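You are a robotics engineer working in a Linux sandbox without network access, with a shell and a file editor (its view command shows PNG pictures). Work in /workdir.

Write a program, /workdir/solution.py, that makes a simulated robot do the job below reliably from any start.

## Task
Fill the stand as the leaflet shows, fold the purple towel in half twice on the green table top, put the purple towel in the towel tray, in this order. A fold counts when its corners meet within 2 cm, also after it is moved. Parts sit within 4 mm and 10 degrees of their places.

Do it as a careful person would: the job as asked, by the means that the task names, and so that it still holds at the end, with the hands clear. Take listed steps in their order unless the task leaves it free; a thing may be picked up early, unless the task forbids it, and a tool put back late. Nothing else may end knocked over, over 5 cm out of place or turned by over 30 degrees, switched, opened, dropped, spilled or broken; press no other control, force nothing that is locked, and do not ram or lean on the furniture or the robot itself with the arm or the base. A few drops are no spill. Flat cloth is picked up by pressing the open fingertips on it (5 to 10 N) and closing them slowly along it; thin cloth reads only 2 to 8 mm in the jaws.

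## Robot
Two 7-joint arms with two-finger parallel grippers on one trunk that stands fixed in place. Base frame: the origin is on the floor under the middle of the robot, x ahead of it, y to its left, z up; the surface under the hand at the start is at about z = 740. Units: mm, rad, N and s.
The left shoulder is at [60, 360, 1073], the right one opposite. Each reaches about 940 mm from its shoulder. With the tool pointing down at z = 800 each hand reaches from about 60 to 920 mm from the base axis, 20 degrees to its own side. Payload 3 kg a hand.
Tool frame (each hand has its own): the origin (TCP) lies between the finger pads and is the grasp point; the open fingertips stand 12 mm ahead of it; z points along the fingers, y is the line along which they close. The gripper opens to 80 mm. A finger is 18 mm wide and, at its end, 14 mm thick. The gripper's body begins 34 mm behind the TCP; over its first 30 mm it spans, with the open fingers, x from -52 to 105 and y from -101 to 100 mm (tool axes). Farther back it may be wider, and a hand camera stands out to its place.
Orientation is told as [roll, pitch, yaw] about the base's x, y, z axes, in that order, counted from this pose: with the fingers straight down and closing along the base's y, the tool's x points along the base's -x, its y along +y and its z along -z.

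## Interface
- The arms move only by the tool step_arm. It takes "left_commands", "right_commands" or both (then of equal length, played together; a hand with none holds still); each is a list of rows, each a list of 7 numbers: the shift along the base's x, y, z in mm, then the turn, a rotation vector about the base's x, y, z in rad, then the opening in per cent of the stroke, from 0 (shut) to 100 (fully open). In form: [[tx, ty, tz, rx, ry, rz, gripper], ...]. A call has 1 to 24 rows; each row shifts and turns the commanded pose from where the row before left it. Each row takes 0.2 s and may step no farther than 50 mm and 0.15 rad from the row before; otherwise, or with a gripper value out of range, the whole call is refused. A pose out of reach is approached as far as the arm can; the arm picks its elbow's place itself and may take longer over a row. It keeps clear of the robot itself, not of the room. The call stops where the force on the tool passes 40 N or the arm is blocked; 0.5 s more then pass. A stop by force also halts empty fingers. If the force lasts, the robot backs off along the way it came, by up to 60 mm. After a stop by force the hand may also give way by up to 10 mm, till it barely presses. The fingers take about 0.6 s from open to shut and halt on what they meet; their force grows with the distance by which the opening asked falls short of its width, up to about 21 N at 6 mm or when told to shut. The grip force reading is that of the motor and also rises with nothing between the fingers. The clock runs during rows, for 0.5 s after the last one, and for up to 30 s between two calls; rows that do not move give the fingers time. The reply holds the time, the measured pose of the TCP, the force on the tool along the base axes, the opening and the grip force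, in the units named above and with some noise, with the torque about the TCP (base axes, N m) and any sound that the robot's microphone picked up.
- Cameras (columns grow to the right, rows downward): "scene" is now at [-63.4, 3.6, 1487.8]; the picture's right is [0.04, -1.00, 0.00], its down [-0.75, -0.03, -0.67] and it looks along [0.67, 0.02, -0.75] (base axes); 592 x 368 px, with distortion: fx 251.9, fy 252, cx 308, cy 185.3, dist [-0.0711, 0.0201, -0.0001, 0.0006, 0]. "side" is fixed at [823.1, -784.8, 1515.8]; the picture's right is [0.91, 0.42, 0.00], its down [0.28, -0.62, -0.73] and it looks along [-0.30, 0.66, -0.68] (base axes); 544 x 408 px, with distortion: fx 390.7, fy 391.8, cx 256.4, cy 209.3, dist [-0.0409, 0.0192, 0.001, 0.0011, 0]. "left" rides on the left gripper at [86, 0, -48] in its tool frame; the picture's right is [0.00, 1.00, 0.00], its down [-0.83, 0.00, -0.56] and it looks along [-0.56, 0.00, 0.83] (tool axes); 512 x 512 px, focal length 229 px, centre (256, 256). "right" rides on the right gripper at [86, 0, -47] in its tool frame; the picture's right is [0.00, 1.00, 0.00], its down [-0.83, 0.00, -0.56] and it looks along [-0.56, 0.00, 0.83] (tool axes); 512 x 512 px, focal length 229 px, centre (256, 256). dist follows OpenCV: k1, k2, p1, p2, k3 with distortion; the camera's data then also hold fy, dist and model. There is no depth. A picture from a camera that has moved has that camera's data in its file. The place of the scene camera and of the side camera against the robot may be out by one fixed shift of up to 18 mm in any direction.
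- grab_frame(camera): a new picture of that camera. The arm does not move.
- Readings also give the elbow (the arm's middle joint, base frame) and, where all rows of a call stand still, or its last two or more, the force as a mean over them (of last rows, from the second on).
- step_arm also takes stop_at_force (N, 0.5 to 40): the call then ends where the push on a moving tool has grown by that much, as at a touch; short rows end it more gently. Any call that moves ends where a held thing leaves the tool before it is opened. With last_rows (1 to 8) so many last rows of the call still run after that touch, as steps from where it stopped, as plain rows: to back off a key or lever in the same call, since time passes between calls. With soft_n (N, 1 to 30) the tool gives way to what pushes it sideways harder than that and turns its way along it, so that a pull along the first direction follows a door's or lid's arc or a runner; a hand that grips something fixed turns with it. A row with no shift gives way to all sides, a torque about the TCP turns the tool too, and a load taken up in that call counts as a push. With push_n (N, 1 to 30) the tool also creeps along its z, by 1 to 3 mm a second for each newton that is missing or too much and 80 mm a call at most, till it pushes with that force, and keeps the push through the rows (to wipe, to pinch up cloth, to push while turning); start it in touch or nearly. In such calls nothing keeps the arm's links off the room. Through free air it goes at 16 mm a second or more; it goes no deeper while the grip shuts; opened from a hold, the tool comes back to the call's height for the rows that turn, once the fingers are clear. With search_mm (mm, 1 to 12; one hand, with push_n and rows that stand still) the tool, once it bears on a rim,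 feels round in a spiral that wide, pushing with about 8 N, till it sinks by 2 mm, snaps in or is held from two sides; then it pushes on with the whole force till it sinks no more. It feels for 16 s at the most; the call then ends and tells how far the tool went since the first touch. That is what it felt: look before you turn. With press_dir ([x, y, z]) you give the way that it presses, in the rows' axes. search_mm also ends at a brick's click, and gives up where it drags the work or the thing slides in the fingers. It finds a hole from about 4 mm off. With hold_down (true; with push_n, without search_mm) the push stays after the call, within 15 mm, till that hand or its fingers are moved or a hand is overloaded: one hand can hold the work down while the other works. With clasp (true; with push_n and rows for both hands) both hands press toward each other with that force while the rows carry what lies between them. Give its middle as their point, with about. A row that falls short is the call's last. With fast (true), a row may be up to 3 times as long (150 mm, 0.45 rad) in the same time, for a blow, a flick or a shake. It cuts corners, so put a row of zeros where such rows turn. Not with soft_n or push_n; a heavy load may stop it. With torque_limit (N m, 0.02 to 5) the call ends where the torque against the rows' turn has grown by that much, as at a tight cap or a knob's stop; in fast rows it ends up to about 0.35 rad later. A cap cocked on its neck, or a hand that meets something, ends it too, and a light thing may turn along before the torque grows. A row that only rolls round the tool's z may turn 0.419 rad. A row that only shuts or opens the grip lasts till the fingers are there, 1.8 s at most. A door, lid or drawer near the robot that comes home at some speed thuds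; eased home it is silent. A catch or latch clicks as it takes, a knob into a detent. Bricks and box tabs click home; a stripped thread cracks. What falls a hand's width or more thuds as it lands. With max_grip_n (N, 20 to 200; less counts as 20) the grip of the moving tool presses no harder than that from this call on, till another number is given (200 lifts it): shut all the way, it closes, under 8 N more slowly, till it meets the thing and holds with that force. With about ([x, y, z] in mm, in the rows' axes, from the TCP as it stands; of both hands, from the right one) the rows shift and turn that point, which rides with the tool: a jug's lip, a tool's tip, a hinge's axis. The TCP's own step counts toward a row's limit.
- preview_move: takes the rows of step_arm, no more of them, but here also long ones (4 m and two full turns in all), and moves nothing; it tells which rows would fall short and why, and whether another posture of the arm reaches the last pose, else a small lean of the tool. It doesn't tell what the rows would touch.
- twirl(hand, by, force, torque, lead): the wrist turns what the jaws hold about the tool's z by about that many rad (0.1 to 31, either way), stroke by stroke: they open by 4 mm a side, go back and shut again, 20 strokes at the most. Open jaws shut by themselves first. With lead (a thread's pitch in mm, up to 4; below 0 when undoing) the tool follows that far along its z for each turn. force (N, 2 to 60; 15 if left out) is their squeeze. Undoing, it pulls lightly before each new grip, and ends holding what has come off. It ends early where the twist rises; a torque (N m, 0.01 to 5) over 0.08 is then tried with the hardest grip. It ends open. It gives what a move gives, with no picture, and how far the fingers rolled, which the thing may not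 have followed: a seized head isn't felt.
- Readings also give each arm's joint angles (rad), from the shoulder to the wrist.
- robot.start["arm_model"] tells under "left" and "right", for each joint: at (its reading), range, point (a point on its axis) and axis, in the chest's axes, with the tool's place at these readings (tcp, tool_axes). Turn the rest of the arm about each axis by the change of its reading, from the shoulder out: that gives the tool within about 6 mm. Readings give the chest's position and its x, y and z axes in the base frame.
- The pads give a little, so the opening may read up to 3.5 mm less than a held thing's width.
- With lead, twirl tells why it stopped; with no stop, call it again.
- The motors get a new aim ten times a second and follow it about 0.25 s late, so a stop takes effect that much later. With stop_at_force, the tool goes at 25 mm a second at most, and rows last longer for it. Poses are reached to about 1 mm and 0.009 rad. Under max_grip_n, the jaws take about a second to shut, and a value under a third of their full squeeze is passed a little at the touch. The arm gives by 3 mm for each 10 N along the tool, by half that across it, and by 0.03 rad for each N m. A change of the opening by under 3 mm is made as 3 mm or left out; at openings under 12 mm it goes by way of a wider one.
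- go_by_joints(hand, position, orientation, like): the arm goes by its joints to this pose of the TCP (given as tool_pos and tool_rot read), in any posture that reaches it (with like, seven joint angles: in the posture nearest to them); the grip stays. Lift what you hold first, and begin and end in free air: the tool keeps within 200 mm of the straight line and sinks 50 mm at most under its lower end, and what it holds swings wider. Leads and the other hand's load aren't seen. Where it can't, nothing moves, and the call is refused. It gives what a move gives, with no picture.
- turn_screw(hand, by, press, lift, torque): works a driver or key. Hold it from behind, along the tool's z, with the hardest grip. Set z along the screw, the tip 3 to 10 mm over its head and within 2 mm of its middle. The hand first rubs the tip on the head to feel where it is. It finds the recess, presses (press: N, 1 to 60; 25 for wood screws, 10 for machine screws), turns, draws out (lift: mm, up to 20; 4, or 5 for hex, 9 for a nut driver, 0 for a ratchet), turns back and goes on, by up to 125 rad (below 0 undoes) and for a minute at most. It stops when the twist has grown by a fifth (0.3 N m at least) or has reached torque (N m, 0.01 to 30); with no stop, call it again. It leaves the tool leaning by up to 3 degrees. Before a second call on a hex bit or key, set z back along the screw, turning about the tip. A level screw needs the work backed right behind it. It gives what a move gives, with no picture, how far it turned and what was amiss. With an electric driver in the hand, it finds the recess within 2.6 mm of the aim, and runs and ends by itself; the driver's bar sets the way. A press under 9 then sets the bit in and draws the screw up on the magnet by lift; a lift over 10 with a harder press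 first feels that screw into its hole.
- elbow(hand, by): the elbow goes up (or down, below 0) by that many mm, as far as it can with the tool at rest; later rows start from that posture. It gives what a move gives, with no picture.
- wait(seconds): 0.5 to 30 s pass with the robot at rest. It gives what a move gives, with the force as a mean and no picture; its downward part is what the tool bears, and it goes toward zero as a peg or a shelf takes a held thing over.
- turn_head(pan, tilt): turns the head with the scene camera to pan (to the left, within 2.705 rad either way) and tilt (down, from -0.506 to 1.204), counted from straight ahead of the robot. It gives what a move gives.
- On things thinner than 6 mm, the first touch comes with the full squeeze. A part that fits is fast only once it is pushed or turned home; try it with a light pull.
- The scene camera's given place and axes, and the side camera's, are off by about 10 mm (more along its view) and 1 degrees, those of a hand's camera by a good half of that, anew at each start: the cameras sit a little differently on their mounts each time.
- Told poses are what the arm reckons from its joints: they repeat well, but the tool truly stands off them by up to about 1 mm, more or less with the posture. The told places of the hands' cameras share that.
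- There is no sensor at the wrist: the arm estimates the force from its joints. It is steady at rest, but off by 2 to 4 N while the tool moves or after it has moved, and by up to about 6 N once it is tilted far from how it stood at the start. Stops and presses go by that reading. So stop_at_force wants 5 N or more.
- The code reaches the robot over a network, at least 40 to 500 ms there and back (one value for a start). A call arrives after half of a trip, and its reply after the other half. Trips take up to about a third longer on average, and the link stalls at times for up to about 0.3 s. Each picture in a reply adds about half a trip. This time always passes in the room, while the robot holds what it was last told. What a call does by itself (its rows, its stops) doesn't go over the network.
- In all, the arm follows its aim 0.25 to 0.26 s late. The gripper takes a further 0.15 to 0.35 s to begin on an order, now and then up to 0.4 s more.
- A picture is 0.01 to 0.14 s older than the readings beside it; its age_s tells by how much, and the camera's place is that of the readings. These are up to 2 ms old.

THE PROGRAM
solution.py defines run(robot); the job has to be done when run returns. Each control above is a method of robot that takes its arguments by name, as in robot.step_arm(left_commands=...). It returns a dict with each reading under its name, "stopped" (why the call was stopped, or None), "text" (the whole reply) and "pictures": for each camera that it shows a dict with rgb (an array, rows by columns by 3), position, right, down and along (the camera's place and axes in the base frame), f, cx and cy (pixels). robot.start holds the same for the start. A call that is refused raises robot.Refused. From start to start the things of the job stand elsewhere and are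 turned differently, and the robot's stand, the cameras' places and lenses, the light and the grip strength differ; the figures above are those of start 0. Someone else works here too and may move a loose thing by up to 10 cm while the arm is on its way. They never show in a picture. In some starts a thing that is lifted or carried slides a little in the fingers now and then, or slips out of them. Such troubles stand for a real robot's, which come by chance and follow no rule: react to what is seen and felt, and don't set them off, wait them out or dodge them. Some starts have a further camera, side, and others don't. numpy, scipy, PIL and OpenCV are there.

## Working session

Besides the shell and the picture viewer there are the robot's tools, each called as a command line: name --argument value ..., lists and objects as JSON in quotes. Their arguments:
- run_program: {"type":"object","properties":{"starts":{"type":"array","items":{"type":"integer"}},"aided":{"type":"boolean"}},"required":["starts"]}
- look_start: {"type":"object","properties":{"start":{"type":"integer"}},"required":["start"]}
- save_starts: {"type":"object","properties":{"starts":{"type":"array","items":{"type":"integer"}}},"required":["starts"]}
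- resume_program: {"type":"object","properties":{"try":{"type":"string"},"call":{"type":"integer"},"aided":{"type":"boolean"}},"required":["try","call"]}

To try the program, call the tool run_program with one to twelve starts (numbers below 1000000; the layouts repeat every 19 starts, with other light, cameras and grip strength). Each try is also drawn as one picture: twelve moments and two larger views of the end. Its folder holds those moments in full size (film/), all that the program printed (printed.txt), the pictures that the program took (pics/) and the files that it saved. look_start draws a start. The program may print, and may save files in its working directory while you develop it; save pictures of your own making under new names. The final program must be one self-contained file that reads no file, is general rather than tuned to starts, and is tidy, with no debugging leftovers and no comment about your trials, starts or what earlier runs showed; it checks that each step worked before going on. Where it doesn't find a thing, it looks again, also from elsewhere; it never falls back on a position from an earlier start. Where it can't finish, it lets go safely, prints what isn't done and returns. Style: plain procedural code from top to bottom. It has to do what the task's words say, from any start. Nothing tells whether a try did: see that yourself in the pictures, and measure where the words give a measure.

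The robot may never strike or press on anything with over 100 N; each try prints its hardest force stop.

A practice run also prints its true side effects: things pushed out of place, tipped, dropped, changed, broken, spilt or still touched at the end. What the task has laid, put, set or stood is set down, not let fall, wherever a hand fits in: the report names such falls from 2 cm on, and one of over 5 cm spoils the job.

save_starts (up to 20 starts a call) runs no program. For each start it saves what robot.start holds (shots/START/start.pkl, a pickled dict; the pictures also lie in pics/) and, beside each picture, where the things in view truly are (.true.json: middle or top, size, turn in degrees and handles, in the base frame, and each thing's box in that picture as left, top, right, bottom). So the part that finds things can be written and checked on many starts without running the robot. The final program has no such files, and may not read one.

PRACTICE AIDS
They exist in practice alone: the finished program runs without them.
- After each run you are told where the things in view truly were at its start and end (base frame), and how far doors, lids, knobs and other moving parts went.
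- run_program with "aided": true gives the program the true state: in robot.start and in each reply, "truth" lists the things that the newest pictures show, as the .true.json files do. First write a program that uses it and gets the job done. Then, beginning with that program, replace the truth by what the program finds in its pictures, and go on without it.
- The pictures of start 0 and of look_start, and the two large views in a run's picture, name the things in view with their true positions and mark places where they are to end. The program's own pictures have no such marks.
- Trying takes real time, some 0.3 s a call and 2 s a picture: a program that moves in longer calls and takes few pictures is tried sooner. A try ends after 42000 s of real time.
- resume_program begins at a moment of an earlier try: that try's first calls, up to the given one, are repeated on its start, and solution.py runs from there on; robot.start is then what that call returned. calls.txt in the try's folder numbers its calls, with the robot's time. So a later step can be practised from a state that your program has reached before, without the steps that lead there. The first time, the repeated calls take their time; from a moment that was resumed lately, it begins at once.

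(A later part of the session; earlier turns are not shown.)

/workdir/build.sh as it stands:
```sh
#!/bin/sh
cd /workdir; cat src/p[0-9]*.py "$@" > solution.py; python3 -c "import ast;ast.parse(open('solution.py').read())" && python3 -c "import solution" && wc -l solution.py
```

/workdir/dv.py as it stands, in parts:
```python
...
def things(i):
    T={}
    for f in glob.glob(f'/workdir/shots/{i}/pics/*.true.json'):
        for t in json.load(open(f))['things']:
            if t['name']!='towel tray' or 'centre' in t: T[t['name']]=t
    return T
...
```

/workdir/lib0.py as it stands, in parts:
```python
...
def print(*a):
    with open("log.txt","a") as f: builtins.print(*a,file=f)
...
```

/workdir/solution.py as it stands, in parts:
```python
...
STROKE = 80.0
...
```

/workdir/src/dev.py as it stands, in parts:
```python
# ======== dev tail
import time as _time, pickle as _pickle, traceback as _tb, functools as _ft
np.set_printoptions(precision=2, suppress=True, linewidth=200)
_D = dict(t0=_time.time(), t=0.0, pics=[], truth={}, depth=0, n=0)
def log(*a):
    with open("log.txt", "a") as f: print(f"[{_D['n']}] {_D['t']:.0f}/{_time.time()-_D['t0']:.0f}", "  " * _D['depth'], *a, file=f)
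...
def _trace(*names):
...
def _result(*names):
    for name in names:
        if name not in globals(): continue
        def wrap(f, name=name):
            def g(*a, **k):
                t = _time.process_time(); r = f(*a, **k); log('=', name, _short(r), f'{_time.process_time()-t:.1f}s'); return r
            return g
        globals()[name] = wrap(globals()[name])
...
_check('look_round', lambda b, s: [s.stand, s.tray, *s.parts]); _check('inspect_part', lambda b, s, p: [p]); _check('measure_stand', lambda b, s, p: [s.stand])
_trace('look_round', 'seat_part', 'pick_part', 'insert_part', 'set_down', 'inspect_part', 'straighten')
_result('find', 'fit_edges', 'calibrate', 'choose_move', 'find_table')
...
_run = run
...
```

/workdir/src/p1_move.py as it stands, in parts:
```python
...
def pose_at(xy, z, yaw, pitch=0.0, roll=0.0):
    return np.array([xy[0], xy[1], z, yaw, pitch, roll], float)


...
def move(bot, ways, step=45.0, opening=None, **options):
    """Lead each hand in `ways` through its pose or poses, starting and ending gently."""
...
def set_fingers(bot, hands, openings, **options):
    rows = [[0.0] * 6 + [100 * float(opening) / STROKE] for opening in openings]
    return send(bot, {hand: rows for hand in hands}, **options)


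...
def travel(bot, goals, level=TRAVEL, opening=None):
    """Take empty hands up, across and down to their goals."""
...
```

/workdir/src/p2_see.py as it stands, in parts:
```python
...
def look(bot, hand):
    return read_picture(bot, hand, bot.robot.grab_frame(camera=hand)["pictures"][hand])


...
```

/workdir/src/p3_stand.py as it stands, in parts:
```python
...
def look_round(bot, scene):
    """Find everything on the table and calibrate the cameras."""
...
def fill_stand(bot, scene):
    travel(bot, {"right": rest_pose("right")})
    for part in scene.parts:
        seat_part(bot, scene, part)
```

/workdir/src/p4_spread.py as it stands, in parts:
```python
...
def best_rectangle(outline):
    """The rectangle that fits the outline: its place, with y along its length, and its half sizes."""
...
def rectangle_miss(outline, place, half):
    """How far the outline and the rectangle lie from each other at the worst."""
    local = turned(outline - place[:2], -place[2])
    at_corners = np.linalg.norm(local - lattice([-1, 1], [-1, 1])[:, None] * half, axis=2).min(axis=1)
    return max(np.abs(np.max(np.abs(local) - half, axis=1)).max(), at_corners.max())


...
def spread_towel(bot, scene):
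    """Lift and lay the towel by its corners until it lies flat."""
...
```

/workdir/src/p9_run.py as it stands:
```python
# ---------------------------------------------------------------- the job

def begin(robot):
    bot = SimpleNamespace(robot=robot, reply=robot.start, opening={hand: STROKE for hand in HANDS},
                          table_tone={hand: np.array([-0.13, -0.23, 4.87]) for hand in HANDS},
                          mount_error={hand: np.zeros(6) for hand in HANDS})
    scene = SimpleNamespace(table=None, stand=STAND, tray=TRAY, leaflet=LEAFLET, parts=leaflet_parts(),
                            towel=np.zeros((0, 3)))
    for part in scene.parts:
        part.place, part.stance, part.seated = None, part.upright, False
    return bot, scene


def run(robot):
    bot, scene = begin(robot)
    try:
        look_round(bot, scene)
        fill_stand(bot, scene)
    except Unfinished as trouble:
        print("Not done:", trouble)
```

```bash
cd /workdir && cat src/p4_spread.py off.py dv.py t2.py; ls runs
```

```text
# ---------------------------------------------------------------- seeing the towel

TOWEL_LENGTH, TOWEL_WIDTH = 430.0, 265.0
CELL = 2.0
SPACING = 3.0


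def purple_map(views, cells, z):
    """Which cells show purple at this height in all views that see them, and which are seen."""
    purple = np.full(cells.shape[:2], np.inf)
    for view in views:
        pixels = project(view, at_height(cells, z)).astype(np.float32)
        tint = cv2.remap(view.tone[..., :2].min(axis=2).astype(np.float32), pixels, None, cv2.INTER_LINEAR)
        purple = np.where(in_sight(view, pixels), np.minimum(purple, tint), purple)
    return np.isfinite(purple) & (purple > 0.24), np.isfinite(purple)


def even_outline(points):
    """A closed line as evenly spaced points, counterclockwise."""
    points = gaussian_filter1d(points, 1.0, axis=0, mode="wrap")
    points = points if cv2.contourArea(points.astype(np.float32), True) > 0 else points[::-1]
    points = np.vstack([points, points[:1]])
    lengths = np.r_[0, np.cumsum(np.linalg.norm(np.diff(points, axis=0), axis=1))]
    marks = np.arange(0, lengths[-1], SPACING)
    return np.c_[np.interp(marks, lengths, points[:, 0]), np.interp(marks, lengths, points[:, 1])]


def fit_line(points):
    """A point of the best line, its direction from the first point to the last, and the scatter."""
    middle = points.mean(axis=0)
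    _, spread, directions = np.linalg.svd(points - middle)
    return middle, directions[0] * np.sign(directions[0] @ (points[-1] - points[0])), spread[1] / np.sqrt(len(points))


def outline_corners(outline, cloth):
    """The points where the outline juts out, each with a spot to pinch and how far it is from a flat corner."""
    back, ahead = np.roll(outline, 12, axis=0) - outline, np.roll(outline, -12, axis=0) - outline
    angles = (np.arctan2(back[:, 1], back[:, 0]) - np.arctan2(ahead[:, 1], ahead[:, 0])) % (2 * np.pi)
    corners = []
    for index in np.flatnonzero((angles == minimum_filter1d(angles, 21, mode="wrap")) & (angles < 2.3)):
        legs = [fit_line(np.take(outline, index + way * np.arange(3, 22), axis=0, mode="wrap")) for way in (1, -1)]
        near = cloth[np.linalg.norm(cloth - outline[index], axis=1) < 46]
        flaw = abs(legs[0][1] @ legs[1][1]) / 0.3 + max(legs[0][2], legs[1][2]) / 4
        corners.append(SimpleNamespace(index=index, tip=outline[index], spot=near.mean(axis=0), flaw=flaw,
                                       angle=angles[index]))
    return corners


def towel_shape(scene, views, z=TABLE + 4):
    """What the views show of the towel from above; None where they show none."""
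    (x0, y0), (x1, y1) = scene.table
    xs, ys = np.arange(x0 - 40, x1, CELL), np.arange(y0, y1, CELL)
    cells = lattice(xs, ys).reshape(len(xs), len(ys), 2)
    purple, seen = purple_map(views, cells, z)
    patch = binary_fill_holes(largest_patch(purple))
    if patch.sum() * CELL ** 2 < 5000:
        return None
    fine = cv2.resize(patch.astype(np.uint8) * 255, None, fx=4, fy=4, interpolation=cv2.INTER_LINEAR) > 127
    border = max(cv2.findContours(fine.astype(np.uint8), cv2.RETR_EXTERNAL, cv2.CHAIN_APPROX_NONE)[0], key=len)
    outline = even_outline(cells[0, 0] + CELL * (border[::4, 0, ::-1] - 1.5) / 4)
    cloth = cells[patch]
    return SimpleNamespace(outline=outline, cloth=cloth, middle=cloth.mean(axis=0), area=len(cloth) * CELL ** 2,
                           corners=outline_corners(outline, cloth), whole=seen[binary_dilation(patch)].all())


def within_reach(hand, pose):
    """The pose, drawn toward the shoulder as far as the arm needs."""
    while reach_margin(hand, pose) < 10 and np.linalg.norm(pose[:2] - shoulder(hand)[:2]) > 400:
        pose = np.r_[pose[:2] + 15 * unit(shoulder(hand)[:2] - pose[:2]), pose[2:]]
    return pose


def see_towel(bot, scene):
    """Look at the towel from above with both hands."""
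    views = []
    for shift in (0, 0, -120, 120):
        middle = scene.towel[:, :2].mean(axis=0) if len(scene.towel) else np.array([520.0, -50.0])
        spots = {hand: middle + (55 + shift, 170 * SIDE[hand]) for hand in HANDS}
        travel(bot, {hand: within_reach(hand, pose_at(spots[hand], 1130, 0.0, 0.3)) for hand in HANDS}, opening=STROKE)
        views += [look(bot, hand) for hand in HANDS]
        towel = towel_shape(scene, views)
        scene.towel = at_height(towel.cloth[::40], TABLE + 10) if towel else np.zeros((0, 3))
        if towel and towel.whole:
            return towel
    raise Unfinished("the towel was not found")


def best_rectangle(outline):
    """The rectangle that fits the outline: its place, with y along its length, and its half sizes."""
    middle, sizes, degrees = cv2.minAreaRect(outline.astype(np.float32))
    yaw = near_angle(np.radians(degrees) + (np.pi / 2 if sizes[0] > sizes[1] else 0), 0.0, np.pi)
    fit = least_squares(lambda v: np.max(np.abs(turned(outline - v[:2], -v[2])) - v[3:], axis=1),
                        [*middle, yaw, min(sizes) / 2, max(sizes) / 2], loss="soft_l1", x_scale=[1, 1, 0.01, 1, 1])
    return fit.x[:3], fit.x[3:]


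def rectangle_miss(outline, place, half):
    """How far the outline and the rectangle lie from each other at the worst."""
    local = turned(outline - place[:2], -place[2])
    at_corners = np.linalg.norm(local - lattice([-1, 1], [-1, 1])[:, None] * half, axis=2).min(axis=1)
    return max(np.abs(np.max(np.abs(local) - half, axis=1)).max(), at_corners.max())


def lies_flat(towel):
    place, half = best_rectangle(towel.outline)
    return np.abs(2 * half - (TOWEL_WIDTH, TOWEL_LENGTH)).max() < 15 and rectangle_miss(towel.outline, place, half) < 14


# ---------------------------------------------------------------- spreading the towel

TOUCH = TABLE + 15
PINCH_GAP = 32.0
INSET = 20.0


def holding(bot):
    """The hands that have cloth between their shut fingers."""
    return [hand for hand in HANDS if not bot.opening[hand] and finger_gap(bot, hand) > 1.2]


def pinch(bot, poses, gap=PINCH_GAP, push=7):
    """Press the open fingertips on the cloth and close them along it."""
    if not travel(bot, {hand: at_level(pose, TABLE + 80) for hand, pose in poses.items()}, opening=gap):
        return False
    move(bot, {hand: raised(pose, 8) for hand, pose in poses.items()}, step=20)
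    set_fingers(bot, poses, [gap] * 3, push_n=push)
    set_fingers(bot, poses, [*np.linspace(gap, 0, int(np.ceil(gap / 5.5)) + 1)[1:], 0], push_n=push)
    return len(holding(bot)) == len(poses)


def release(bot, hands, gap=PINCH_GAP):
    """Open the fingers where they are and lift them off the cloth."""
    set_fingers(bot, hands, [gap / 2, gap])
    poses = {hand: tool_pose(bot, hand) for hand in hands}
    move(bot, {hand: raised(pose, 20) for hand, pose in poses.items()}, step=10)
    move(bot, {hand: at_level(pose, max(pose[2] + 20, TRAVEL)) for hand, pose in poses.items()})


def edge_poses(mat, across, span, z):
    """Both hands on a line along the mat, closing across it, with their cameras outward."""
    return {hand: pose_at(placed((across, SIDE[hand] * span / 2), mat), z, mat[2] - SIDE[hand] * np.pi / 2)
            for hand in HANDS}


def hands_fit(poses, points, room=8, gap=PINCH_GAP):
    return all(can_take(hand, pose) and clearance(pose, gap, points) > room for hand, pose in poses.items())


def choose_mat(scene, length):
    """The place on the table at which a towel of this length is best laid out, with y along it."""
    points, tall = obstacles(scene), obstacles(scene, scene.tray)
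    plan_view = np.unique(np.round(points[:, :2] / 12), axis=0) * 12
    half = np.array([TOWEL_WIDTH, length]) / 2
    options = []
    for yaw in np.radians(np.arange(-40, 41, 10)):
        spots = lattice(np.arange(scene.table[0, 0] + 120, 760, 15), np.arange(-200, 201, 15))
        beyond = np.abs(turned(plan_view, -yaw) - turned(spots, -yaw)[:, None]) - half
        room = np.minimum(beyond.max(axis=2).min(axis=1), spots[:, 0] - scene.table[0, 0] - np.abs(heading(yaw)) @ half)
        worth = np.minimum(room, 30) - 30 * abs(yaw) - 0.04 * np.linalg.norm(spots - (560, -20), axis=1)
        options += [(value, np.r_[spot, yaw]) for value, spot in zip(worth, spots)]
    for _, mat in sorted(options, key=lambda option: -option[0])[:1500]:
        if all(hands_fit(edge_poses(mat, way * across, length - 2 * INSET, z), tall, 15)
               for way in (1, -1) for across, z in ((half[0] - INSET, TOUCH), (half[0] + 40, TABLE + TOWEL_WIDTH))):
            return mat
    raise Unfinished("there is no room to spread the towel")


def stretch(bot, mat, across, z, longest):
    """Draw the hands apart until the cloth between them is taut; returns their distance."""
    def span():
        return np.linalg.norm(tool_pose(bot, "left")[:2] - tool_pose(bot, "right")[:2])

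    if span() < longest and not move(bot, edge_poses(mat, across, longest, z), step=2.5, stop_at_force=6):
        move(bot, edge_poses(mat, across, span() - 8, z))
    return span()


def lay_by_edge(bot, scene, longest):
    """Hang the towel between both hands and lay it down by drawing it over the table."""
    poses = {hand: tool_pose(bot, hand) for hand in HANDS}
    middle, chord = (poses["left"] + poses["right"])[:2] / 2, (poses["left"] - poses["right"])[:2]
    lead = np.sign((middle - scene.towel[:, :2].mean(axis=0)) @ heading(bearing(chord) - np.pi / 2))
    mat, top = choose_mat(scene, longest + 2 * INSET), TABLE + TOWEL_WIDTH + 15
    start, end = -lead * (TOWEL_WIDTH / 2 + 40), lead * (TOWEL_WIDTH / 2 - INSET)
    hung = edge_poses(mat, start, min(np.linalg.norm(chord), longest) - 10, top)
    if not move(bot, {hand: [raised(poses[hand], 40), (at_level(poses[hand], top + 100) + hung[hand]) / 2
                             - [0, 0, 50, 0, 0, 0], hung[hand]] for hand in HANDS}, step=30):
        return False
    span = stretch(bot, mat, start, top, longest)
    if len(holding(bot)) < 2:
        return False
    way = [(start + lead * 110, top - 70), (end - lead * 25, TOUCH + 25), (end, TOUCH + 3)]
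    return move(bot, {hand: [edge_poses(mat, across, span, z)[hand] for across, z in way] for hand in HANDS}, step=22)


def lay_by_tip(bot, scene, hand):
    """Hang the towel from one hand and lay it lengthwise, away from that hand's side."""
    mat, now = choose_mat(scene, TOWEL_LENGTH + 40), tool_pose(bot, hand)
    yaw = near_angle(mat[2], now[3], np.pi)
    way = [within_reach(hand, pose_at(placed((0, SIDE[hand] * along), mat), TABLE + height, yaw))
           for along, height in ((170, 480), (190, 480), (80, 380), (-200, 50), (-215, 25))]
    move(bot, {hand: [raised(now, 60), within_reach(hand, at_level(now, TABLE + 330)), *way]}, step=30)


def pinch_poses(scene, corners, closing):
    """Poses to pinch at each hand's corner, closing in about this direction; None where they don't fit."""
    points, poses = obstacles(scene), {}
    for hand, corner in corners.items():
        turns = (0, 0.3, -0.3, 0.6, -0.6) + (np.pi, np.pi + 0.4, np.pi - 0.4) * (len(corners) == 1)
        tries = [pose_at(corner.spot, TOUCH, wrist_yaw(hand, corner.spot, closing - SIDE[hand] * np.pi / 2 + turn))
                 for turn in turns]
        poses[hand] = next((pose for pose in tries if hands_fit({hand: pose}, points, 3)), None)
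    return None if any(pose is None for pose in poses.values()) else poses


def pair_worth(towel, first, second):
    """How much two corners look like the ends of a long edge, and how far they may be drawn apart."""
    chord = second.tip - first.tip
    distance, flaws = np.linalg.norm(chord), sorted([first.flaw, second.flaw])
    aside = (towel.outline - first.tip) @ heading(bearing(chord) + np.pi / 2)
    bulge = min(aside.max(), -aside.min())
    if -50 < distance - TOWEL_LENGTH < 18 and bulge < 45 and flaws[0] < 1.3:
        return 10 - flaws[0] - min(flaws[1], 2.5) - bulge / 30, TOWEL_LENGTH - 25
    return distance / 100, np.hypot(TOWEL_LENGTH, TOWEL_WIDTH) - 50


def plan_pairs(scene, towel):
    """Pairs of corners for the two hands, the best first: (poses, how far apart they may be drawn)."""
    plans = []
    for right, left in permutations(towel.corners, 2):
        chord = left.spot - right.spot
        if chord[1] > 170 and np.linalg.norm(chord) > 250:
            poses = pinch_poses(scene, {"left": left, "right": right}, bearing(chord) - np.pi / 2)
            plans += [(*pair_worth(towel, right, left), poses)] if poses else []
    return [(poses, longest) for _, longest, poses in sorted(plans, key=lambda plan: -plan[0])]


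def plan_tip(scene, towel):
    """The pose for one hand at the corner that juts out most."""
    for corner in sorted(towel.corners, key=lambda c: 60 * c.angle - np.linalg.norm(c.tip - towel.middle)):
        for hand in ("right", "left"):
            poses = pinch_poses(scene, {hand: corner}, bearing(corner.tip - corner.spot) + np.pi / 2)
            if poses:
                return poses
    raise Unfinished("no corner of the towel is in reach")


def spread_towel(bot, scene):
    """Lift and lay the towel by its corners until it lies flat."""
    best_area, idle = 0.0, 0
    for _ in range(12):
        towel = see_towel(bot, scene)
        if lies_flat(towel):
            return towel
        idle = 0 if towel.area > 1.08 * best_area else idle + 1
        best_area = max(best_area, towel.area)
        pairs = plan_pairs(scene, towel) if idle < 3 else []
        if pairs:
            poses, longest = pairs[min(idle // 2, len(pairs) - 1)]
            laid = pinch(bot, poses) and lay_by_edge(bot, scene, longest)
        else:
            poses, laid, best_area = plan_tip(scene, towel), False, 0.0
            travel(bot, {hand: rest_pose(hand) for hand in HANDS if hand not in poses})
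            pinch(bot, poses)
        if not laid and holding(bot):
            keeper = holding(bot)[0]
            if OTHER[keeper] in poses:
                release(bot, [OTHER[keeper]])
                travel(bot, {OTHER[keeper]: rest_pose(OTHER[keeper])})
            lay_by_tip(bot, scene, keeper)
        release(bot, [hand for hand in poses if not bot.opening[hand]] or list(poses))
        scene.towel = at_height(choose_mat(scene, TOWEL_LENGTH)[None, :2], TABLE)
    raise Unfinished("the towel could not be spread")


import sys,time,glob
exec(''.join(open(f).read() for f in sorted(glob.glob('/workdir/src/p[0-9]*.py'))))
from dv import things,runpics,tile,pickle
np.set_printoptions(precision=1,suppress=True,linewidth=170)
NAMES={'beaker':'guest beaker','shampoo':'small shampoo bottle','bath foam':'small bath foam bottle','lotion':'small lotion bottle','soap':'guest soap'}
def new():
    return begin(SimpleNamespace(start={'left_finger_gap':80,'right_finger_gap':80}))
def views_of(bot,P):
    V=[]
    for v in P:
        h=v['hand']
        if 'reply' in v: bot.reply=v['reply']
        else:
            p=v['pic']; r,d,a=(np.array(p[k]) for k in ('right','down','along')); A=np.c_[-.83*d-.56*a,r,-.56*d+.83*a]
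            bot.reply={h+'_finger_gap':v.get('gap',80),h+'_tool_pos':p['position']-A@CAMERA_IN_TOOL,h+'_tool_rot':Rotation.from_matrix(A@TOOL_DOWN).as_euler('xyz'),h+'_joint angles':[0]*7}
        if v.get('mount') is not None: bot.mount_error[v['hand']]=v['mount']
        V.append(read_picture(bot,v['hand'],v['pic']))
    return V
def labelimg(v):
    C={GREEN:(60,110,60),WHITE:(255,255,255),WOOD:(140,90,40),PINK:(255,150,170),PURPLE:(140,0,200),ORANGE:(255,70,0),YELLOW:(255,255,0),BLUE:(0,60,255),GREY:(90,90,90)}
    im=np.zeros(v.colour.shape+(3,),np.uint8)
    for k,c in C.items(): im[v.colour==k]=c
    return im
def tplace(t): return np.r_[t['centre'][:2],np.radians(t['yaw'])]
def true_scene(i):
    bot,scene=new(); T=things(i); c=np.array(T['green table top']['top'][:2])
    scene.table=np.array([c-[360,690],c+[360,690]]); scene.stand.place=tplace(T['guest stand'])
    scene.tray.place=tplace(T['towel tray']) if 'towel tray' in T and 'centre' in T['towel tray'] else np.array([600,-450,-1.57])
    if 'guest stand leaflet' in T:
        p=tplace(T['guest stand leaflet']); p[2]+=np.pi/2; p[:2]-=96*heading(p[2]); scene.leaflet.place=p
    else: scene.leaflet.place=np.array([scene.stand.place[0]+150,scene.stand.place[1]-100,0])
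    for p in scene.parts: p.place=tplace(T[NAMES[p.name]])
    return bot,scene
import numpy as np, cv2, pickle, json, glob
from scipy.spatial.transform import Rotation as Rot
def proj(p,X):
    d=np.asarray(X,float)-p['position']; z=d@p['along']; x=d@p['right']/z; y=d@p['down']/z
    if 'dist' in p:
        k1,k2,p1,p2,k3=p['dist']; r2=x*x+y*y; s=1+k1*r2+k2*r2*r2+k3*r2**3
        x,y=x*s+2*p1*x*y+p2*(r2+2*x*x), y*s+p1*(r2+2*y*y)+2*p2*x*y
    return np.stack([p['f']*x+p['cx'],p.get('fy',p['f'])*y+p['cy']],-1)
def ortho(p,c,yaw,z,w,h,res,off=0):
    u,v=np.meshgrid((np.arange(int(w/res))+.5)*res-w/2,h/2-(np.arange(int(h/res))+.5)*res)
    X=np.stack([c[0]+u*np.cos(yaw)-v*np.sin(yaw),c[1]+u*np.sin(yaw)+v*np.cos(yaw),u*0+z],-1)
    m=(proj(p,X)+off).astype(np.float32)
    return cv2.remap(p['rgb'],m[...,0],m[...,1],cv2.INTER_CUBIC)
def things(i):
    T={}
    for f in glob.glob(f'/workdir/shots/{i}/pics/*.true.json'):
        for t in json.load(open(f))['things']:
            if t['name']!='towel tray' or 'centre' in t: T[t['name']]=t
    return T
def tile(ims,cols,out):
    H=max(i.shape[0] for i in ims); W=max(i.shape[1] for i in ims)
    ims=[np.pad(i,((0,H-i.shape[0]),(0,W-i.shape[1]),(0,0))) for i in ims]
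    while len(ims)%cols: ims.append(ims[0]*0)
    cv2.imwrite(out,np.vstack([np.hstack(ims[r:r+cols]) for r in range(0,len(ims),cols)])[:,:,::-1])
def runpics(i,run='007'): return pickle.load(open(f'/workdir/runs/{run}_start{i}/pics.pkl','rb'))
from off import *
for i in range(19):
    bot,scene=true_scene(i); t0=time.time()
    for p in scene.parts: p.place,p.seated=seat_of(scene,p),True
    out=[]
    for L in (430,495):
        try:
            m=choose_mat(scene,L); pts=obstacles(scene); room=(np.abs(turned(pts[:,:2]-m[:2],-m[2]))-np.array([265,L])/2).max(axis=1).min()
            out.append(f'{m[:2]} {np.degrees(m[2]):.0f} room {room:.0f}')
        except Unfinished: out.append('NONE')
    print(i,*out,round(time.time()-t0,1),sep=' | ')
ims=[]
for i in (0,2,7,10):
    bot,scene=true_scene(i); P=runpics(i,'008'); V=views_of(bot,P[:4]); tw=towel_shape(scene,V); T=things(i)
    print(tw.area,tw.whole,[(c.tip.round().tolist(),round(c.angle,1),round(c.flaw,1)) for c in tw.corners],T['purple towel']['own_corners'])
    for p in scene.parts: p.place,p.seated=seat_of(scene,p),True
    print(plan_pairs(scene,tw),plan_tip(scene,tw))
002_start0
003_start0
004_start13
004_start14
005_start13
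006_start13
007_start1
007_start10
007_start11
007_start18
007_start5
007_start6
008_start0
008_start1
008_start10
008_start11
008_start2
008_start7
```

```bash
cd /workdir && python3 -c "
from dv import *
T=things(0)
for k,v in T.items(): print(k, v)
"; ls runs/006_start13 runs/006_start13/film; ls v | head -80
```

```text
guest stand {'name': 'guest stand', 'centre': [621.0, 357.0, 751.0], 'size': [128.0, 195.0, 22.0], 'yaw': -34.0, 'tilt': 0, 'foot_top_z': [740.0, 762.0], 'box': [244, 147, 380, 267]}
guest beaker {'name': 'guest beaker', 'centre': [516.0, 108.0, 778.0], 'size': [52.0, 51.0, 75.0], 'yaw': -171.0, 'tilt': 0, 'foot_top_z': [740.0, 815.0], 'box': [114, 132, 172, 180]}
small shampoo bottle {'name': 'small shampoo bottle', 'centre': [479.0, 258.0, 778.0], 'size': [27.0, 27.0, 76.0], 'yaw': 31.0, 'tilt': 0, 'foot_top_z': [740.0, 816.0], 'box': [241, 109, 263, 135]}
small bath foam bottle {'name': 'small bath foam bottle', 'centre': [402.0, 232.0, 778.0], 'size': [27.0, 27.0, 76.0], 'yaw': 41.0, 'tilt': 0, 'foot_top_z': [740.0, 816.0], 'box': [213, 23, 242, 64]}
small lotion bottle {'name': 'small lotion bottle', 'centre': [478.0, 12.0, 778.0], 'size': [27.0, 27.0, 76.0], 'yaw': -44.0, 'tilt': 0, 'foot_top_z': [740.0, 816.0], 'box': [37, 111, 94, 137]}
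guest soap {'name': 'guest soap', 'centre': [617.0, 87.0, 751.0], 'size': [64.0, 42.0, 22.0], 'yaw': 84.0, 'tilt': 0, 'foot_top_z': [740.0, 762.0], 'box': [136, 199, 177, 226]}
purple towel {'name': 'purple towel', 'centre': [623.0, -148.0, 761.0], 'corners': [[571.0, -39.0, 752.0], [518.0, -223.0, 743.0], [782.0, -231.0, 743.0], [706.0, -79.0, 743.0]], 'top_z': 800.0, 'own_corners': [[509.0, -176.0, 743.0], [607.0, -242.0, 752.0], [782.0, -231.0, 743.0], [541.0, -181.0, 800.0]], 'lies_open': 0.27, 'box': [0, 166, 89, 282]}
green table top {'name': 'green table top', 'top': [715.0, -100.0, 740.0], 'size': [1380.0, 720.0], 'yaw': -90.0}
towel tray {'name': 'towel tray', 'centre': [656.0, -424.0, 752.0], 'size': [220.0, 300.0, 25.0], 'yaw': -77.0, 'tilt': 0, 'foot_top_z': [740.0, 765.0], 'box': [0, 270, 9, 286]}
guest stand leaflet {'name': 'guest stand leaflet', 'centre': [883.0, 141.0, 873.0], 'size': [420.0, 193.0, 265.0], 'yaw': -81.0, 'tilt': 0, 'foot_top_z': [740.0, 1005.0], 'box': [80, 272, 318, 463]}
runs/006_start13:
calls.txt
film
film.png
pics
printed.txt
solution.py

runs/006_start13/film:
00_0s.png
01_8s.png
02_13s.png
03_20s.png
04_28s.png
05_36s.png
06_43s.png
07_50s.png
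08_57s.png
09_65s.png
10_73s.png
11_73s.png
a.png
all0.png
all1.png
b.png
cal1.pkl
cal10.pkl
cal11.pkl
cal18.pkl
cal5.pkl
cal6.pkl
```

View /workdir/start0/pics/000_side.png

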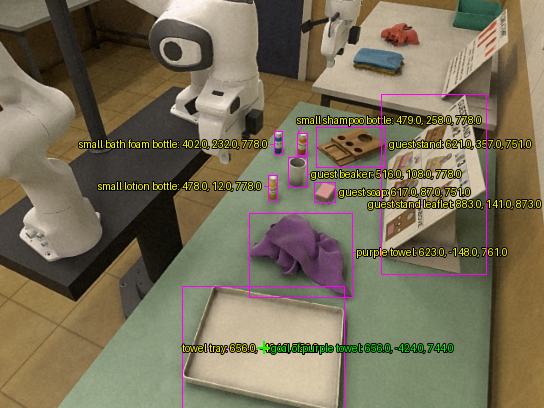

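```bash
cd /workdir && python3 - <<'E'
s=open('src/p9_run.py').read()
s=s.replace("        fill_stand(bot, scene)\n","        fill_stand(bot, scene)\n        spread_towel(bot, scene)\n")
open('src/p9_run.py','w').write(s)
s=open('src/dev.py').read()
s=s.replace("_trace('look_round', ","""def _towel():
    t = _D['truth'].get('purple towel')
    if t: log('   TOWEL', [[int(v) for v in c] for c in t['own_corners']], 'open', t['lies_open'], 'top', t['top_z'])
_see = see_towel
def see_towel(*a, **k):
    r = _see(*a, **k); _towel()
    log('   seen', round(r.area), [(c.tip.round().astype(int).tolist(), round(float(c.angle), 1), round(float(c.flaw), 1)) for c in r.corners])
    p, h = best_rectangle(r.outline); log('   rect', p, 2 * h, round(float(rectangle_miss(r.outline, p, h)), 1))
    return r
_trace('spread_towel', 'pinch', 'lay_by_edge', 'lay_by_tip', 'stretch', 'release')
_result('choose_mat', 'plan_pairs', 'plan_tip')
_trace('look_round', """)
s=s.replace("import time as _time,","import os as _os, time as _time,")
s=s.replace("def log(*a):","_TRY, _START = (int(v) for v in _os.path.basename(_os.getcwd()).split('_start')) if '_start' in _os.getcwd() else (0, 0)\ndef log(*a):")
open('src/dev.py','w').write(s)
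E
cat > src/exp.py <<'E'

def dev_run(robot):
    if _START != 30:
        return _run(robot)
    bot, scene = begin(robot)
    look_round(bot, scene)
    travel(bot, {"left": pose_at((520, 200), 1050, 0.0), "right": pose_at((520, -260), 1050, 0.0)}, opening=STROKE)
    move(bot, {"right": pose_at((520, -190), 1130, np.pi / 2, -1.25)})
    for gap in (80, 30):
        for yaw in (0.0, -np.pi / 2, -np.pi, np.pi / 2) if gap == 80 else (np.pi / 2,):
            move(bot, {"left": pose_at((520, 70), 980, yaw)}, opening=gap)
            set_fingers(bot, ["left"], [gap] * 3)
            look(bot, "right")
E
./build.sh src/dev.py src/exp.py; cat runs/008_start10/log.txt | head -3; python3 - <<'E'
import os
print(os.path.basename('/workdir/runs/008_start10').split('_start'))
E
```

```text
1350 solution.py
[0] 0/0  > look_round  
[1] 3/6    . 10  l [380.1, 330.5, 1129.9] [0.   0.15 0.  ] F[-0.1, 1.6, 1.0] g80.1 r [380.2, -329.7, 1130.2] [0.   0.15 0.01] F[0.4, 0.9, 1.1] g80.1 
[2] 3/7    pic 0 left
['008', '10']
```

run_program --starts '[0,1,2,7,10,13,30]' --aided true

```text
start 0: the program ran to its end; ended at 702 s after 319 calls; force stops 0; side effects: none; picture: runs/009_start0/film.png
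truly, at the start (base frame, mm): guest stand middle [621.0, 357.0, 751.0], turned -34.0 degrees; guest beaker middle [516.0, 108.0, 778.0], turned -171.0 degrees; small shampoo bottle middle [479.0, 258.0, 778.0], turned 31.0 degrees; small bath foam bottle middle [402.0, 232.0, 778.0], turned 41.0 degrees; small lotion bottle middle [478.0, 12.0, 778.0], turned -44.0 degrees; guest soap middle [617.0, 87.0, 751.0], turned 84.0 degrees; purple towel middle [623.0, -148.0, 761.0], its own corners [[509.0, -176.0, 743.0], [607.0, -242.0, 752.0], [782.0, -231.0, 743.0], [541.0, -181.0, 800.0]], 27% lying open; green table top top [715.0, -100.0, 740.0], turned -90.0 degrees; towel tray top [656.0, -424.0, 744.0], turned -77.0 degrees; towel tray middle [656.0, -424.0, 752.0], turned -77.0 degrees; guest stand leaflet middle [883.0, 141.0, 873.0], turned -81.0 degrees
truly, at the end (base frame, mm): guest stand middle [617.0, 362.0, 751.0], turned -37.0 degrees; guest beaker middle [656.0, 414.0, 784.0], turned -133.0 degrees; small shampoo bottle middle [580.0, 382.0, 784.0], turned -171.0 degrees; small bath foam bottle middle [615.0, 356.0, 784.0], turned 43.0 degrees; small lotion bottle middle [649.0, 330.0, 784.0], turned -8.0 degrees; guest soap middle [580.0, 308.0, 757.0], turned -37.0 degrees; purple towel middle [532.0, -31.0, 751.0], its own corners [[660.0, -184.0, 765.0], [579.0, -190.0, 748.0], [612.0, 115.0, 743.0], [577.0, 196.0, 743.0]], 50% lying open; green table top top [715.0, -100.0, 740.0], turned -90.0 degrees; towel tray top [656.0, -424.0, 744.0], turned -77.0 degrees; guest stand leaflet middle [883.0, 141.0, 873.0], turned -81.0 degrees
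Not done: the towel could not be spread

start 1: the program ran to its end; ended at 129 s after 68 calls; force stops 0; side effects: none; picture: runs/009_start1/film.png
truly, at the start (base frame, mm): guest stand middle [527.0, 441.0, 751.0], turned -114.0 degrees; guest beaker middle [437.0, 192.0, 778.0], turned 94.0 degrees; small shampoo bottle middle [330.0, 216.0, 778.0], turned 102.0 degrees; small bath foam bottle middle [260.0, 142.0, 778.0], turned -73.0 degrees; small lotion bottle middle [553.0, 171.0, 778.0], turned 123.0 degrees; guest soap middle [258.0, 316.0, 751.0], turned -96.0 degrees; purple towel middle [488.0, -20.0, 760.0], its own corners [[371.0, -45.0, 743.0], [452.0, -91.0, 747.0], [630.0, -122.0, 743.0], [400.0, -33.0, 804.0]], 27% lying open; green table top top [565.0, 0.0, 740.0], turned -90.0 degrees; towel tray top [429.0, -271.0, 744.0], turned -113.0 degrees; towel tray middle [429.0, -271.0, 752.0], turned -113.0 degrees; guest stand leaflet middle [805.0, 355.0, 873.0], turned -85.0 degrees
truly, at the end (base frame, mm): guest stand middle [527.0, 441.0, 751.0], turned -114.0 degrees; guest beaker middle [585.0, 416.0, 784.0], turned 100.0 degrees; small shampoo bottle middle [330.0, 216.0, 778.0], turned 102.0 degrees; small bath foam bottle middle [260.0, 142.0, 778.0], turned -73.0 degrees; small lotion bottle middle [553.0, 171.0, 778.0], turned 123.0 degrees; guest soap middle [258.0, 316.0, 751.0], turned -96.0 degrees; purple towel middle [488.0, -20.0, 760.0], its own corners [[371.0, -45.0, 743.0], [452.0, -91.0, 747.0], [630.0, -122.0, 743.0], [400.0, -33.0, 804.0]], 27% lying open; green table top top [565.0, 0.0, 740.0], turned -90.0 degrees; towel tray top [429.0, -271.0, 744.0], turned -113.0 degrees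; guest stand leaflet middle [805.0, 355.0, 873.0], turned -85.0 degrees; towel tray middle [429.0, -271.0, 752.0], turned -113.0 degrees
Not done: the beaker is out of reach

start 2: the program ran to its end; ended at 699 s after 296 calls; force stops 0; side effects: none; picture: runs/009_start2/film.png
truly, at the start (base frame, mm): guest stand middle [627.0, 390.0, 751.0], turned 35.0 degrees; guest beaker middle [691.0, 15.0, 778.0], turned -153.0 degrees; small shampoo bottle middle [539.0, 35.0, 778.0], turned -157.0 degrees; small bath foam bottle middle [491.0, 101.0, 778.0], turned -105.0 degrees; small lotion bottle middle [565.0, 182.0, 778.0], turned -109.0 degrees; guest soap middle [444.0, 198.0, 751.0], turned 31.0 degrees; purple towel middle [632.0, -106.0, 763.0], its own corners [[521.0, -160.0, 743.0], [632.0, -199.0, 767.0], [789.0, -146.0, 743.0], [570.0, -166.0, 793.0]], 26% lying open; green table top top [715.0, -100.0, 740.0], turned -90.0 degrees; towel tray top [603.0, -534.0, 744.0], turned -117.0 degrees; towel tray middle [603.0, -534.0, 752.0], turned -117.0 degrees
truly, at the end (base frame, mm): guest stand middle [628.0, 390.0, 751.0], turned 34.0 degrees; guest beaker middle [593.0, 443.0, 784.0], turned -118.0 degrees; small shampoo bottle middle [597.0, 360.0, 784.0], turned -167.0 degrees; small bath foam bottle middle [633.0, 384.0, 784.0], turned -114.0 degrees; small lotion bottle middle [668.0, 408.0, 784.0], turned -36.0 degrees; guest soap middle [667.0, 336.0, 757.0], turned 34.0 degrees; purple towel middle [602.0, 6.0, 746.0], its own corners [[680.0, -255.0, 743.0], [421.0, -157.0, 747.0], [574.0, 234.0, 743.0], [594.0, 176.0, 750.0]], 75% lying open; green table top top [715.0, -100.0, 740.0], turned -90.0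 degrees; towel tray top [603.0, -534.0, 744.0], turned -117.0 degrees; guest stand leaflet middle [912.0, 212.0, 873.0], turned -97.0 degrees; towel tray middle [603.0, -534.0, 752.0], turned -117.0 degrees
Not done: the towel could not be spread

start 7: the program ran to its end; ended at 745 s after 288 calls; force stops 4, the hardest at 51 N; side effects: none; picture: runs/009_start7/film.png
truly, at the start (base frame, mm): guest stand middle [486.0, 325.0, 751.0], turned -177.0 degrees; guest beaker middle [642.0, 44.0, 778.0], turned 149.0 degrees; small shampoo bottle middle [474.0, 31.0, 778.0], turned -89.0 degrees; small bath foam bottle middle [537.0, 160.0, 778.0], turned -161.0 degrees; small lotion bottle middle [557.0, 103.0, 778.0], turned 53.0 degrees; guest soap middle [336.0, 172.0, 751.0], turned -2.0 degrees; purple towel middle [474.0, -114.0, 760.0], its own corners [[361.0, -149.0, 743.0], [448.0, -188.0, 748.0], [615.0, -205.0, 743.0], [388.0, -136.0, 803.0]], 27% lying open; green table top top [615.0, -100.0, 740.0], turned -90.0 degrees; towel tray top [498.0, -409.0, 744.0], turned -69.0 degrees; guest stand leaflet middle [826.0, 183.0, 873.0], turned -90.0 degrees; towel tray middle [498.0, -409.0, 752.0], turned -69.0 degrees
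truly, at the end (base frame, mm): guest stand middle [489.0, 342.0, 751.0], turned -176.0 degrees; guest beaker middle [494.0, 278.0, 784.0], turned 180.0 degrees; small shampoo bottle middle [530.0, 350.0, 784.0], turned -28.0 degrees; small bath foam bottle middle [488.0, 348.0, 784.0], turned -99.0 degrees; small lotion bottle middle [445.0, 345.0, 784.0], turned 104.0 degrees; guest soap middle [484.0, 406.0, 757.0], turned 3.0 degrees; purple towel middle [479.0, 1.0, 758.0], its own corners [[494.0, 153.0, 755.0], [415.0, 47.0, 747.0], [464.0, -168.0, 743.0], [548.0, -178.0, 743.0]], 40% lying open; green table top top [615.0, -100.0, 740.0], turned -90.0 degrees; towel tray top [422.0, 86.0, 744.0], turned -87.0 degrees; towel tray middle [422.0, 86.0, 752.0], turned -87.0 degrees; guest stand leaflet middle [826.0, 183.0, 873.0], turned -90.0 degrees
Not done: the towel could not be spread

start 10: the program ran to its end; ended at 677 s after 299 calls; force stops 1, the hardest at 49 N; side effects: none; picture: runs/009_start10/film.png
truly, at the start (base frame, mm): guest stand middle [473.0, 354.0, 751.0], turned 34.0 degrees; guest beaker middle [399.0, 549.0, 778.0], turned 111.0 degrees; small shampoo bottle middle [297.0, 307.0, 778.0], turned -72.0 degrees; small bath foam bottle middle [326.0, 134.0, 778.0], turned 83.0 degrees; small lotion bottle middle [328.0, 414.0, 778.0], turned 42.0 degrees; guest soap middle [571.0, 122.0, 751.0], turned -43.0 degrees; purple towel middle [402.0, -19.0, 762.0], its own corners [[298.0, -80.0, 743.0], [398.0, -110.0, 767.0], [566.0, -50.0, 743.0], [342.0, -89.0, 781.0]], 26% lying open; green table top top [565.0, 0.0, 740.0], turned -90.0 degrees; towel tray top [478.0, -371.0, 744.0], turned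 -99.0 degrees; guest stand leaflet middle [718.0, 426.0, 873.0], turned -87.0 degrees; towel tray middle [478.0, -371.0, 752.0], turned -99.0 degrees
truly, at the end (base frame, mm): guest stand middle [474.0, 355.0, 751.0], turned 34.0 degrees; guest beaker middle [439.0, 408.0, 784.0], turned 85.0 degrees; small shampoo bottle middle [441.0, 326.0, 784.0], turned -98.0 degrees; small bath foam bottle middle [478.0, 350.0, 784.0], turned 160.0 degrees; small lotion bottle middle [513.0, 373.0, 784.0], turned 71.0 degrees; guest soap middle [509.0, 300.0, 757.0], turned 33.0 degrees; purple towel middle [507.0, -16.0, 747.0], its own corners [[627.0, -257.0, 760.0], [379.0, -163.0, 750.0], [538.0, 257.0, 750.0], [359.0, 90.0, 746.0]], 59% lying open; green table top top [565.0, 0.0, 740.0], turned -90.0 degrees; towel tray top [478.0, -372.0, 744.0], turned -99.0 degrees; towel tray middle [478.0, -372.0, 752.0], turned -99.0 degrees; guest stand leaflet middle [718.0, 426.0, 873.0], turned -87.0 degrees
Not done: the towel could not be spread

start 13: the program ran to its end; ended at 113 s after 70 calls; force stops 0; side effects: none; picture: runs/009_start13/film.png
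truly, at the start (base frame, mm): guest stand middle [540.0, 385.0, 751.0], turned 173.0 degrees; guest beaker middle [565.0, 142.0, 778.0], turned 73.0 degrees; small shampoo bottle middle [410.0, 269.0, 778.0], turned 180.0 degrees; small bath foam bottle middle [301.0, 193.0, 778.0], turned 175.0 degrees; small lotion bottle middle [349.0, 278.0, 778.0], turned 148.0 degrees; guest soap middle [356.0, 124.0, 751.0], turned -114.0 degrees; purple towel middle [470.0, -171.0, 761.0], its own corners [[352.0, -160.0, 743.0], [419.0, -235.0, 749.0], [578.0, -300.0, 743.0], [381.0, -175.0, 803.0]], 26% lying open; green table top top [615.0, -150.0, 740.0], turned -90.0 degrees; towel tray top [449.0, -499.0, 744.0], turned -107.0 degrees; towel tray middle [449.0, -499.0, 752.0], turned -107.0 degrees
truly, at the end (base frame, mm): guest stand middle [540.0, 385.0, 751.0], turned 173.0 degrees; guest beaker middle [532.0, 322.0, 784.0], turned 97.0 degrees; small shampoo bottle middle [410.0, 269.0, 778.0], turned 180.0 degrees; small bath foam bottle middle [301.0, 193.0, 778.0], turned 175.0 degrees; small lotion bottle middle [349.0, 278.0, 778.0], turned 148.0 degrees; guest soap middle [356.0, 124.0, 751.0], turned -114.0 degrees; purple towel middle [470.0, -171.0, 761.0], its own corners [[352.0, -160.0, 743.0], [419.0, -235.0, 749.0], [578.0, -300.0, 743.0], [381.0, -175.0, 803.0]], 26% lying open; green table top top [615.0, -150.0, 740.0], turned -90.0 degrees; towel tray top [449.0, -499.0, 744.0], turned -107.0 degrees; towel tray middle [449.0, -499.0, 752.0], turned -107.0 degrees; guest stand leaflet middle [862.0, 159.0, 873.0], turned -91.0 degrees
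Not done: the beaker is out of reach

start 30: the program ran to its end; ended at 87 s after 43 calls; force stops 0; side effects: none; picture: runs/009_start30/film.png
truly, at the start (base frame, mm): guest stand middle [526.0, 491.0, 751.0], turned 123.0 degrees; guest beaker middle [577.0, 168.0, 778.0], turned 138.0 degrees; small shampoo bottle middle [579.0, 44.0, 778.0], turned 18.0 degrees; small bath foam bottle middle [447.0, 130.0, 778.0], turned 0.0 degrees; small lotion bottle middle [349.0, 294.0, 778.0], turned 117.0 degrees; guest soap middle [293.0, 432.0, 751.0], turned 61.0 degrees; purple towel middle [505.0, -19.0, 762.0], its own corners [[388.0, -28.0, 743.0], [464.0, -88.0, 747.0], [631.0, -124.0, 743.0], [415.0, -30.0, 801.0]], 27% lying open; green table top top [565.0, 0.0, 740.0], turned -90.0 degrees; towel tray top [466.0, -246.0, 744.0], turned -87.0 degrees; guest stand leaflet middle [757.0, 350.0, 873.0], turned -90.0 degrees; towel tray middle [466.0, -246.0, 752.0], turned -87.0 degrees
truly, at the end (base frame, mm): guest stand middle [526.0, 491.0, 751.0], turned 123.0 degrees; guest beaker middle [577.0, 168.0, 778.0], turned 138.0 degrees; small shampoo bottle middle [579.0, 44.0, 778.0], turned 18.0 degrees; small bath foam bottle middle [447.0, 130.0, 778.0], turned 0.0 degrees; small lotion bottle middle [349.0, 294.0, 778.0], turned 117.0 degrees; guest soap middle [293.0, 432.0, 751.0], turned 61.0 degrees; purple towel middle [505.0, -19.0, 762.0], its own corners [[388.0, -28.0, 743.0], [464.0, -88.0, 747.0], [631.0, -124.0, 743.0], [415.0, -30.0, 801.0]], 27% lying open; towel tray top [466.0, -246.0, 744.0], turned -87.0 degrees; towel tray middle [466.0, -246.0, 752.0], turned -87.0 degrees; guest stand leaflet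 middle [757.0, 350.0, 873.0], turned -90.0 degrees
```

```bash
cd /workdir && grep -n "TOWEL\|> lay\|< lay\|< stretch\|< pinch\|> pinch" runs/009_start2/log.txt | sed -e 's/  */ /g' | cut -c1-200 | head -90
```

```text
328:[116] 189/662 TOWEL [[521, -160, 743], [632, -199, 767], [789, -146, 743], [570, -166, 793]] open 0.26 top 794.0
334:[117] 193/671 > pinch {right:[ 755.61 -144.66 755. 3.08 0. 0. ]}
340:[122] 211/794 < pinch True
341:[122] 211/794 > lay_by_tip right
345:[124] 221/918 < lay_by_tip None
356:[131] 233/984 TOWEL [[473, -158, 750], [518, -202, 770], [594, 214, 743], [577, 37, 752]] open 0.39 top 782.0
360:[131] 233/984 > pinch {left:[565.96 208.45 755. -1.68 0. 0. ] right:[ 525.77 -174.27 755. 1.47 0. 0. ]}
365:[135] 248/1132 < pinch True
366:[135] 248/1132 > lay_by_edge 455.10
372:[138] 256/1228 < stretch 403.80
374:[139] 261/1285 < lay_by_edge True
384:[145] 270/1346 TOWEL [[407, -232, 743], [681, -239, 748], [678, 175, 743], [434, 224, 743]] open 0.98 top 757.0
388:[145] 270/1346 > pinch {left:[670.85 174.66 755. -1.6 0. 0. ] right:[ 661.15 -217.34 755. 1.55 0. 0. ]}
393:[149] 282/1436 < pinch True
394:[149] 282/1436 > lay_by_edge 405.00
399:[151] 288/1521 < stretch 405.20
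401:[152] 293/1586 < lay_by_edge True
411:[158] 302/1644 TOWEL [[427, -244, 743], [658, -205, 743], [689, 190, 743], [434, 213, 743]] open 0.98 top 756.0
415:[158] 302/1644 > pinch {left:[678.56 181.63 755. -1.64 0. 0. ] right:[ 648.83 -220.33 755. 1.5 0. 0. ]}
420:[162] 313/1713 < pinch True
421:[162] 313/1713 > lay_by_edge 405.00
426:[164] 319/1785 < stretch 404.70
428:[165] 324/1843 < lay_by_edge True
438:[171] 339/1945 TOWEL [[462, -263, 743], [645, -215, 744], [673, 186, 743], [429, 192, 743]] open 0.96 top 760.0
442:[171] 339/1945 > pinch {left:[669.31 180.27 755. -1.99 0. 0. ] right:[ 482.65 -240.55 755. 1.15 0. 0. ]}
447:[175] 356/2115 < pinch False
454:[179] 364/2223 > lay_by_tip left
458:[181] 375/2366 < lay_by_tip None
469:[188] 391/2480 TOWEL [[426, 175, 745], [575, 110, 745], [581, -257, 749], [607, -41, 743]] open 0.36 top 781.0
474:[189] 395/2491 > pinch {right:[ 558.42 -235.2 755. 2.27 0. 0. ]}
479:[193] 411/2635 < pinch True
480:[193] 411/2635 > lay_by_tip right
484:[195] 420/2728 < lay_by_tip None
495:[202] 432/2776 TOWEL [[480, -112, 743], [550, -165, 743], [563, 232, 753], [551, 11, 757]] open 0.38 top 774.0
499:[202] 432/2776 > pinch {left:[540.75 203. 755. -1.78 0. 0. ] right:[ 457.47 -189.1 755. 1.36 0. 0. ]}
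504:[206] 447/2870 < pinch True
505:[206] 447/2870 > lay_by_edge 455.10
510:[208] 455/2980 < stretch 455.30
511:[208] 455/2980 < lay_by_edge False
518:[212] 462/3044 > lay_by_tip left
522:[214] 471/3120 < lay_by_tip None
532:[220] 478/3157 TOWEL [[509, 112, 743], [599, 96, 747], [533, -266, 749], [536, 3, 770]] open 0.35 top 780.0
536:[220] 478/3157 > pinch {left:[543.96 118.18 755. -1.55 0. 0. ] right:[ 552.18 -244.3 755. 1.59 0. 0. ]}
541:[224] 494/3251 < pinch False
548:[228] 504/3347 > lay_by_tip left
552:[230] 515/3437 < lay_by_tip None
562:[236] 522/3460 TOWEL [[494, -232, 743], [551, -97, 745], [679, 136, 746], [539, -17, 743]] open 0.42 top 784.0
566:[236] 522/3460 > pinch {left:[614.79 135.43 755. -1.73 0. 0. ] right:[ 555.33 -234.76 755. 1.41 0. 0. ]}
571:[240] 540/3549 < pinch True
572:[240] 540/3549 > lay_by_edge 455.10
578:[243] 549/3609 < stretch 433.10
580:[244] 554/3650 < lay_by_edge True
590:[250] 563/3696 TOWEL [[629, -285, 743], [416, -113, 757], [716, 198, 745], [533, 86, 743]] open 0.66 top 767.0
594:[250] 563/3696 > pinch {left:[689.2 190.22 755. -1.71 0. 0. ] right:[ 625.58 -256.13 755. 1.43 0. 0. ]}
599:[254] 580/3809 < pinch False
606:[258] 590/3878 > lay_by_tip right
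610:[260] 600/3953 < lay_by_tip None
620:[266] 609/3985 TOWEL [[545, 223, 754], [543, 49, 743], [604, -223, 743], [613, -212, 759]] open 0.39 top 772.0
624:[266] 609/3985 > pinch {left:[559.76 195.33 755. -1.64 0. 0. ] right:[ 531.58 -209.68 755. 1.5 0. 0. ]}
629:[270] 620/4022 < pinch True
630:[270] 620/4022 > lay_by_edge 455.10
635:[272] 627/4064 < stretch 454.40
636:[272] 627/4064 < lay_by_edge False
643:[276] 634/4108 > lay_by_tip left
647:[278] 644/4169 < lay_by_tip None
658:[285] 657/4216 TOWEL [[561, -280, 746], [593, -27, 753], [520, 138, 743], [479, 138, 775]] open 0.41 top 779.0
662:[285] 657/4216 > pinch {left:[564.28 137.47 755. -1.61 0. 0. ] right:[ 549.64 -253.47 755. 1.53 0. 0. ]}
667:[289] 674/4334 < pinch True
668:[289] 674/4334 > lay_by_edge 455.10
674:[292] 683/4392 < stretch 430.70
676:[293] 688/4432 < lay_by_edge True
```

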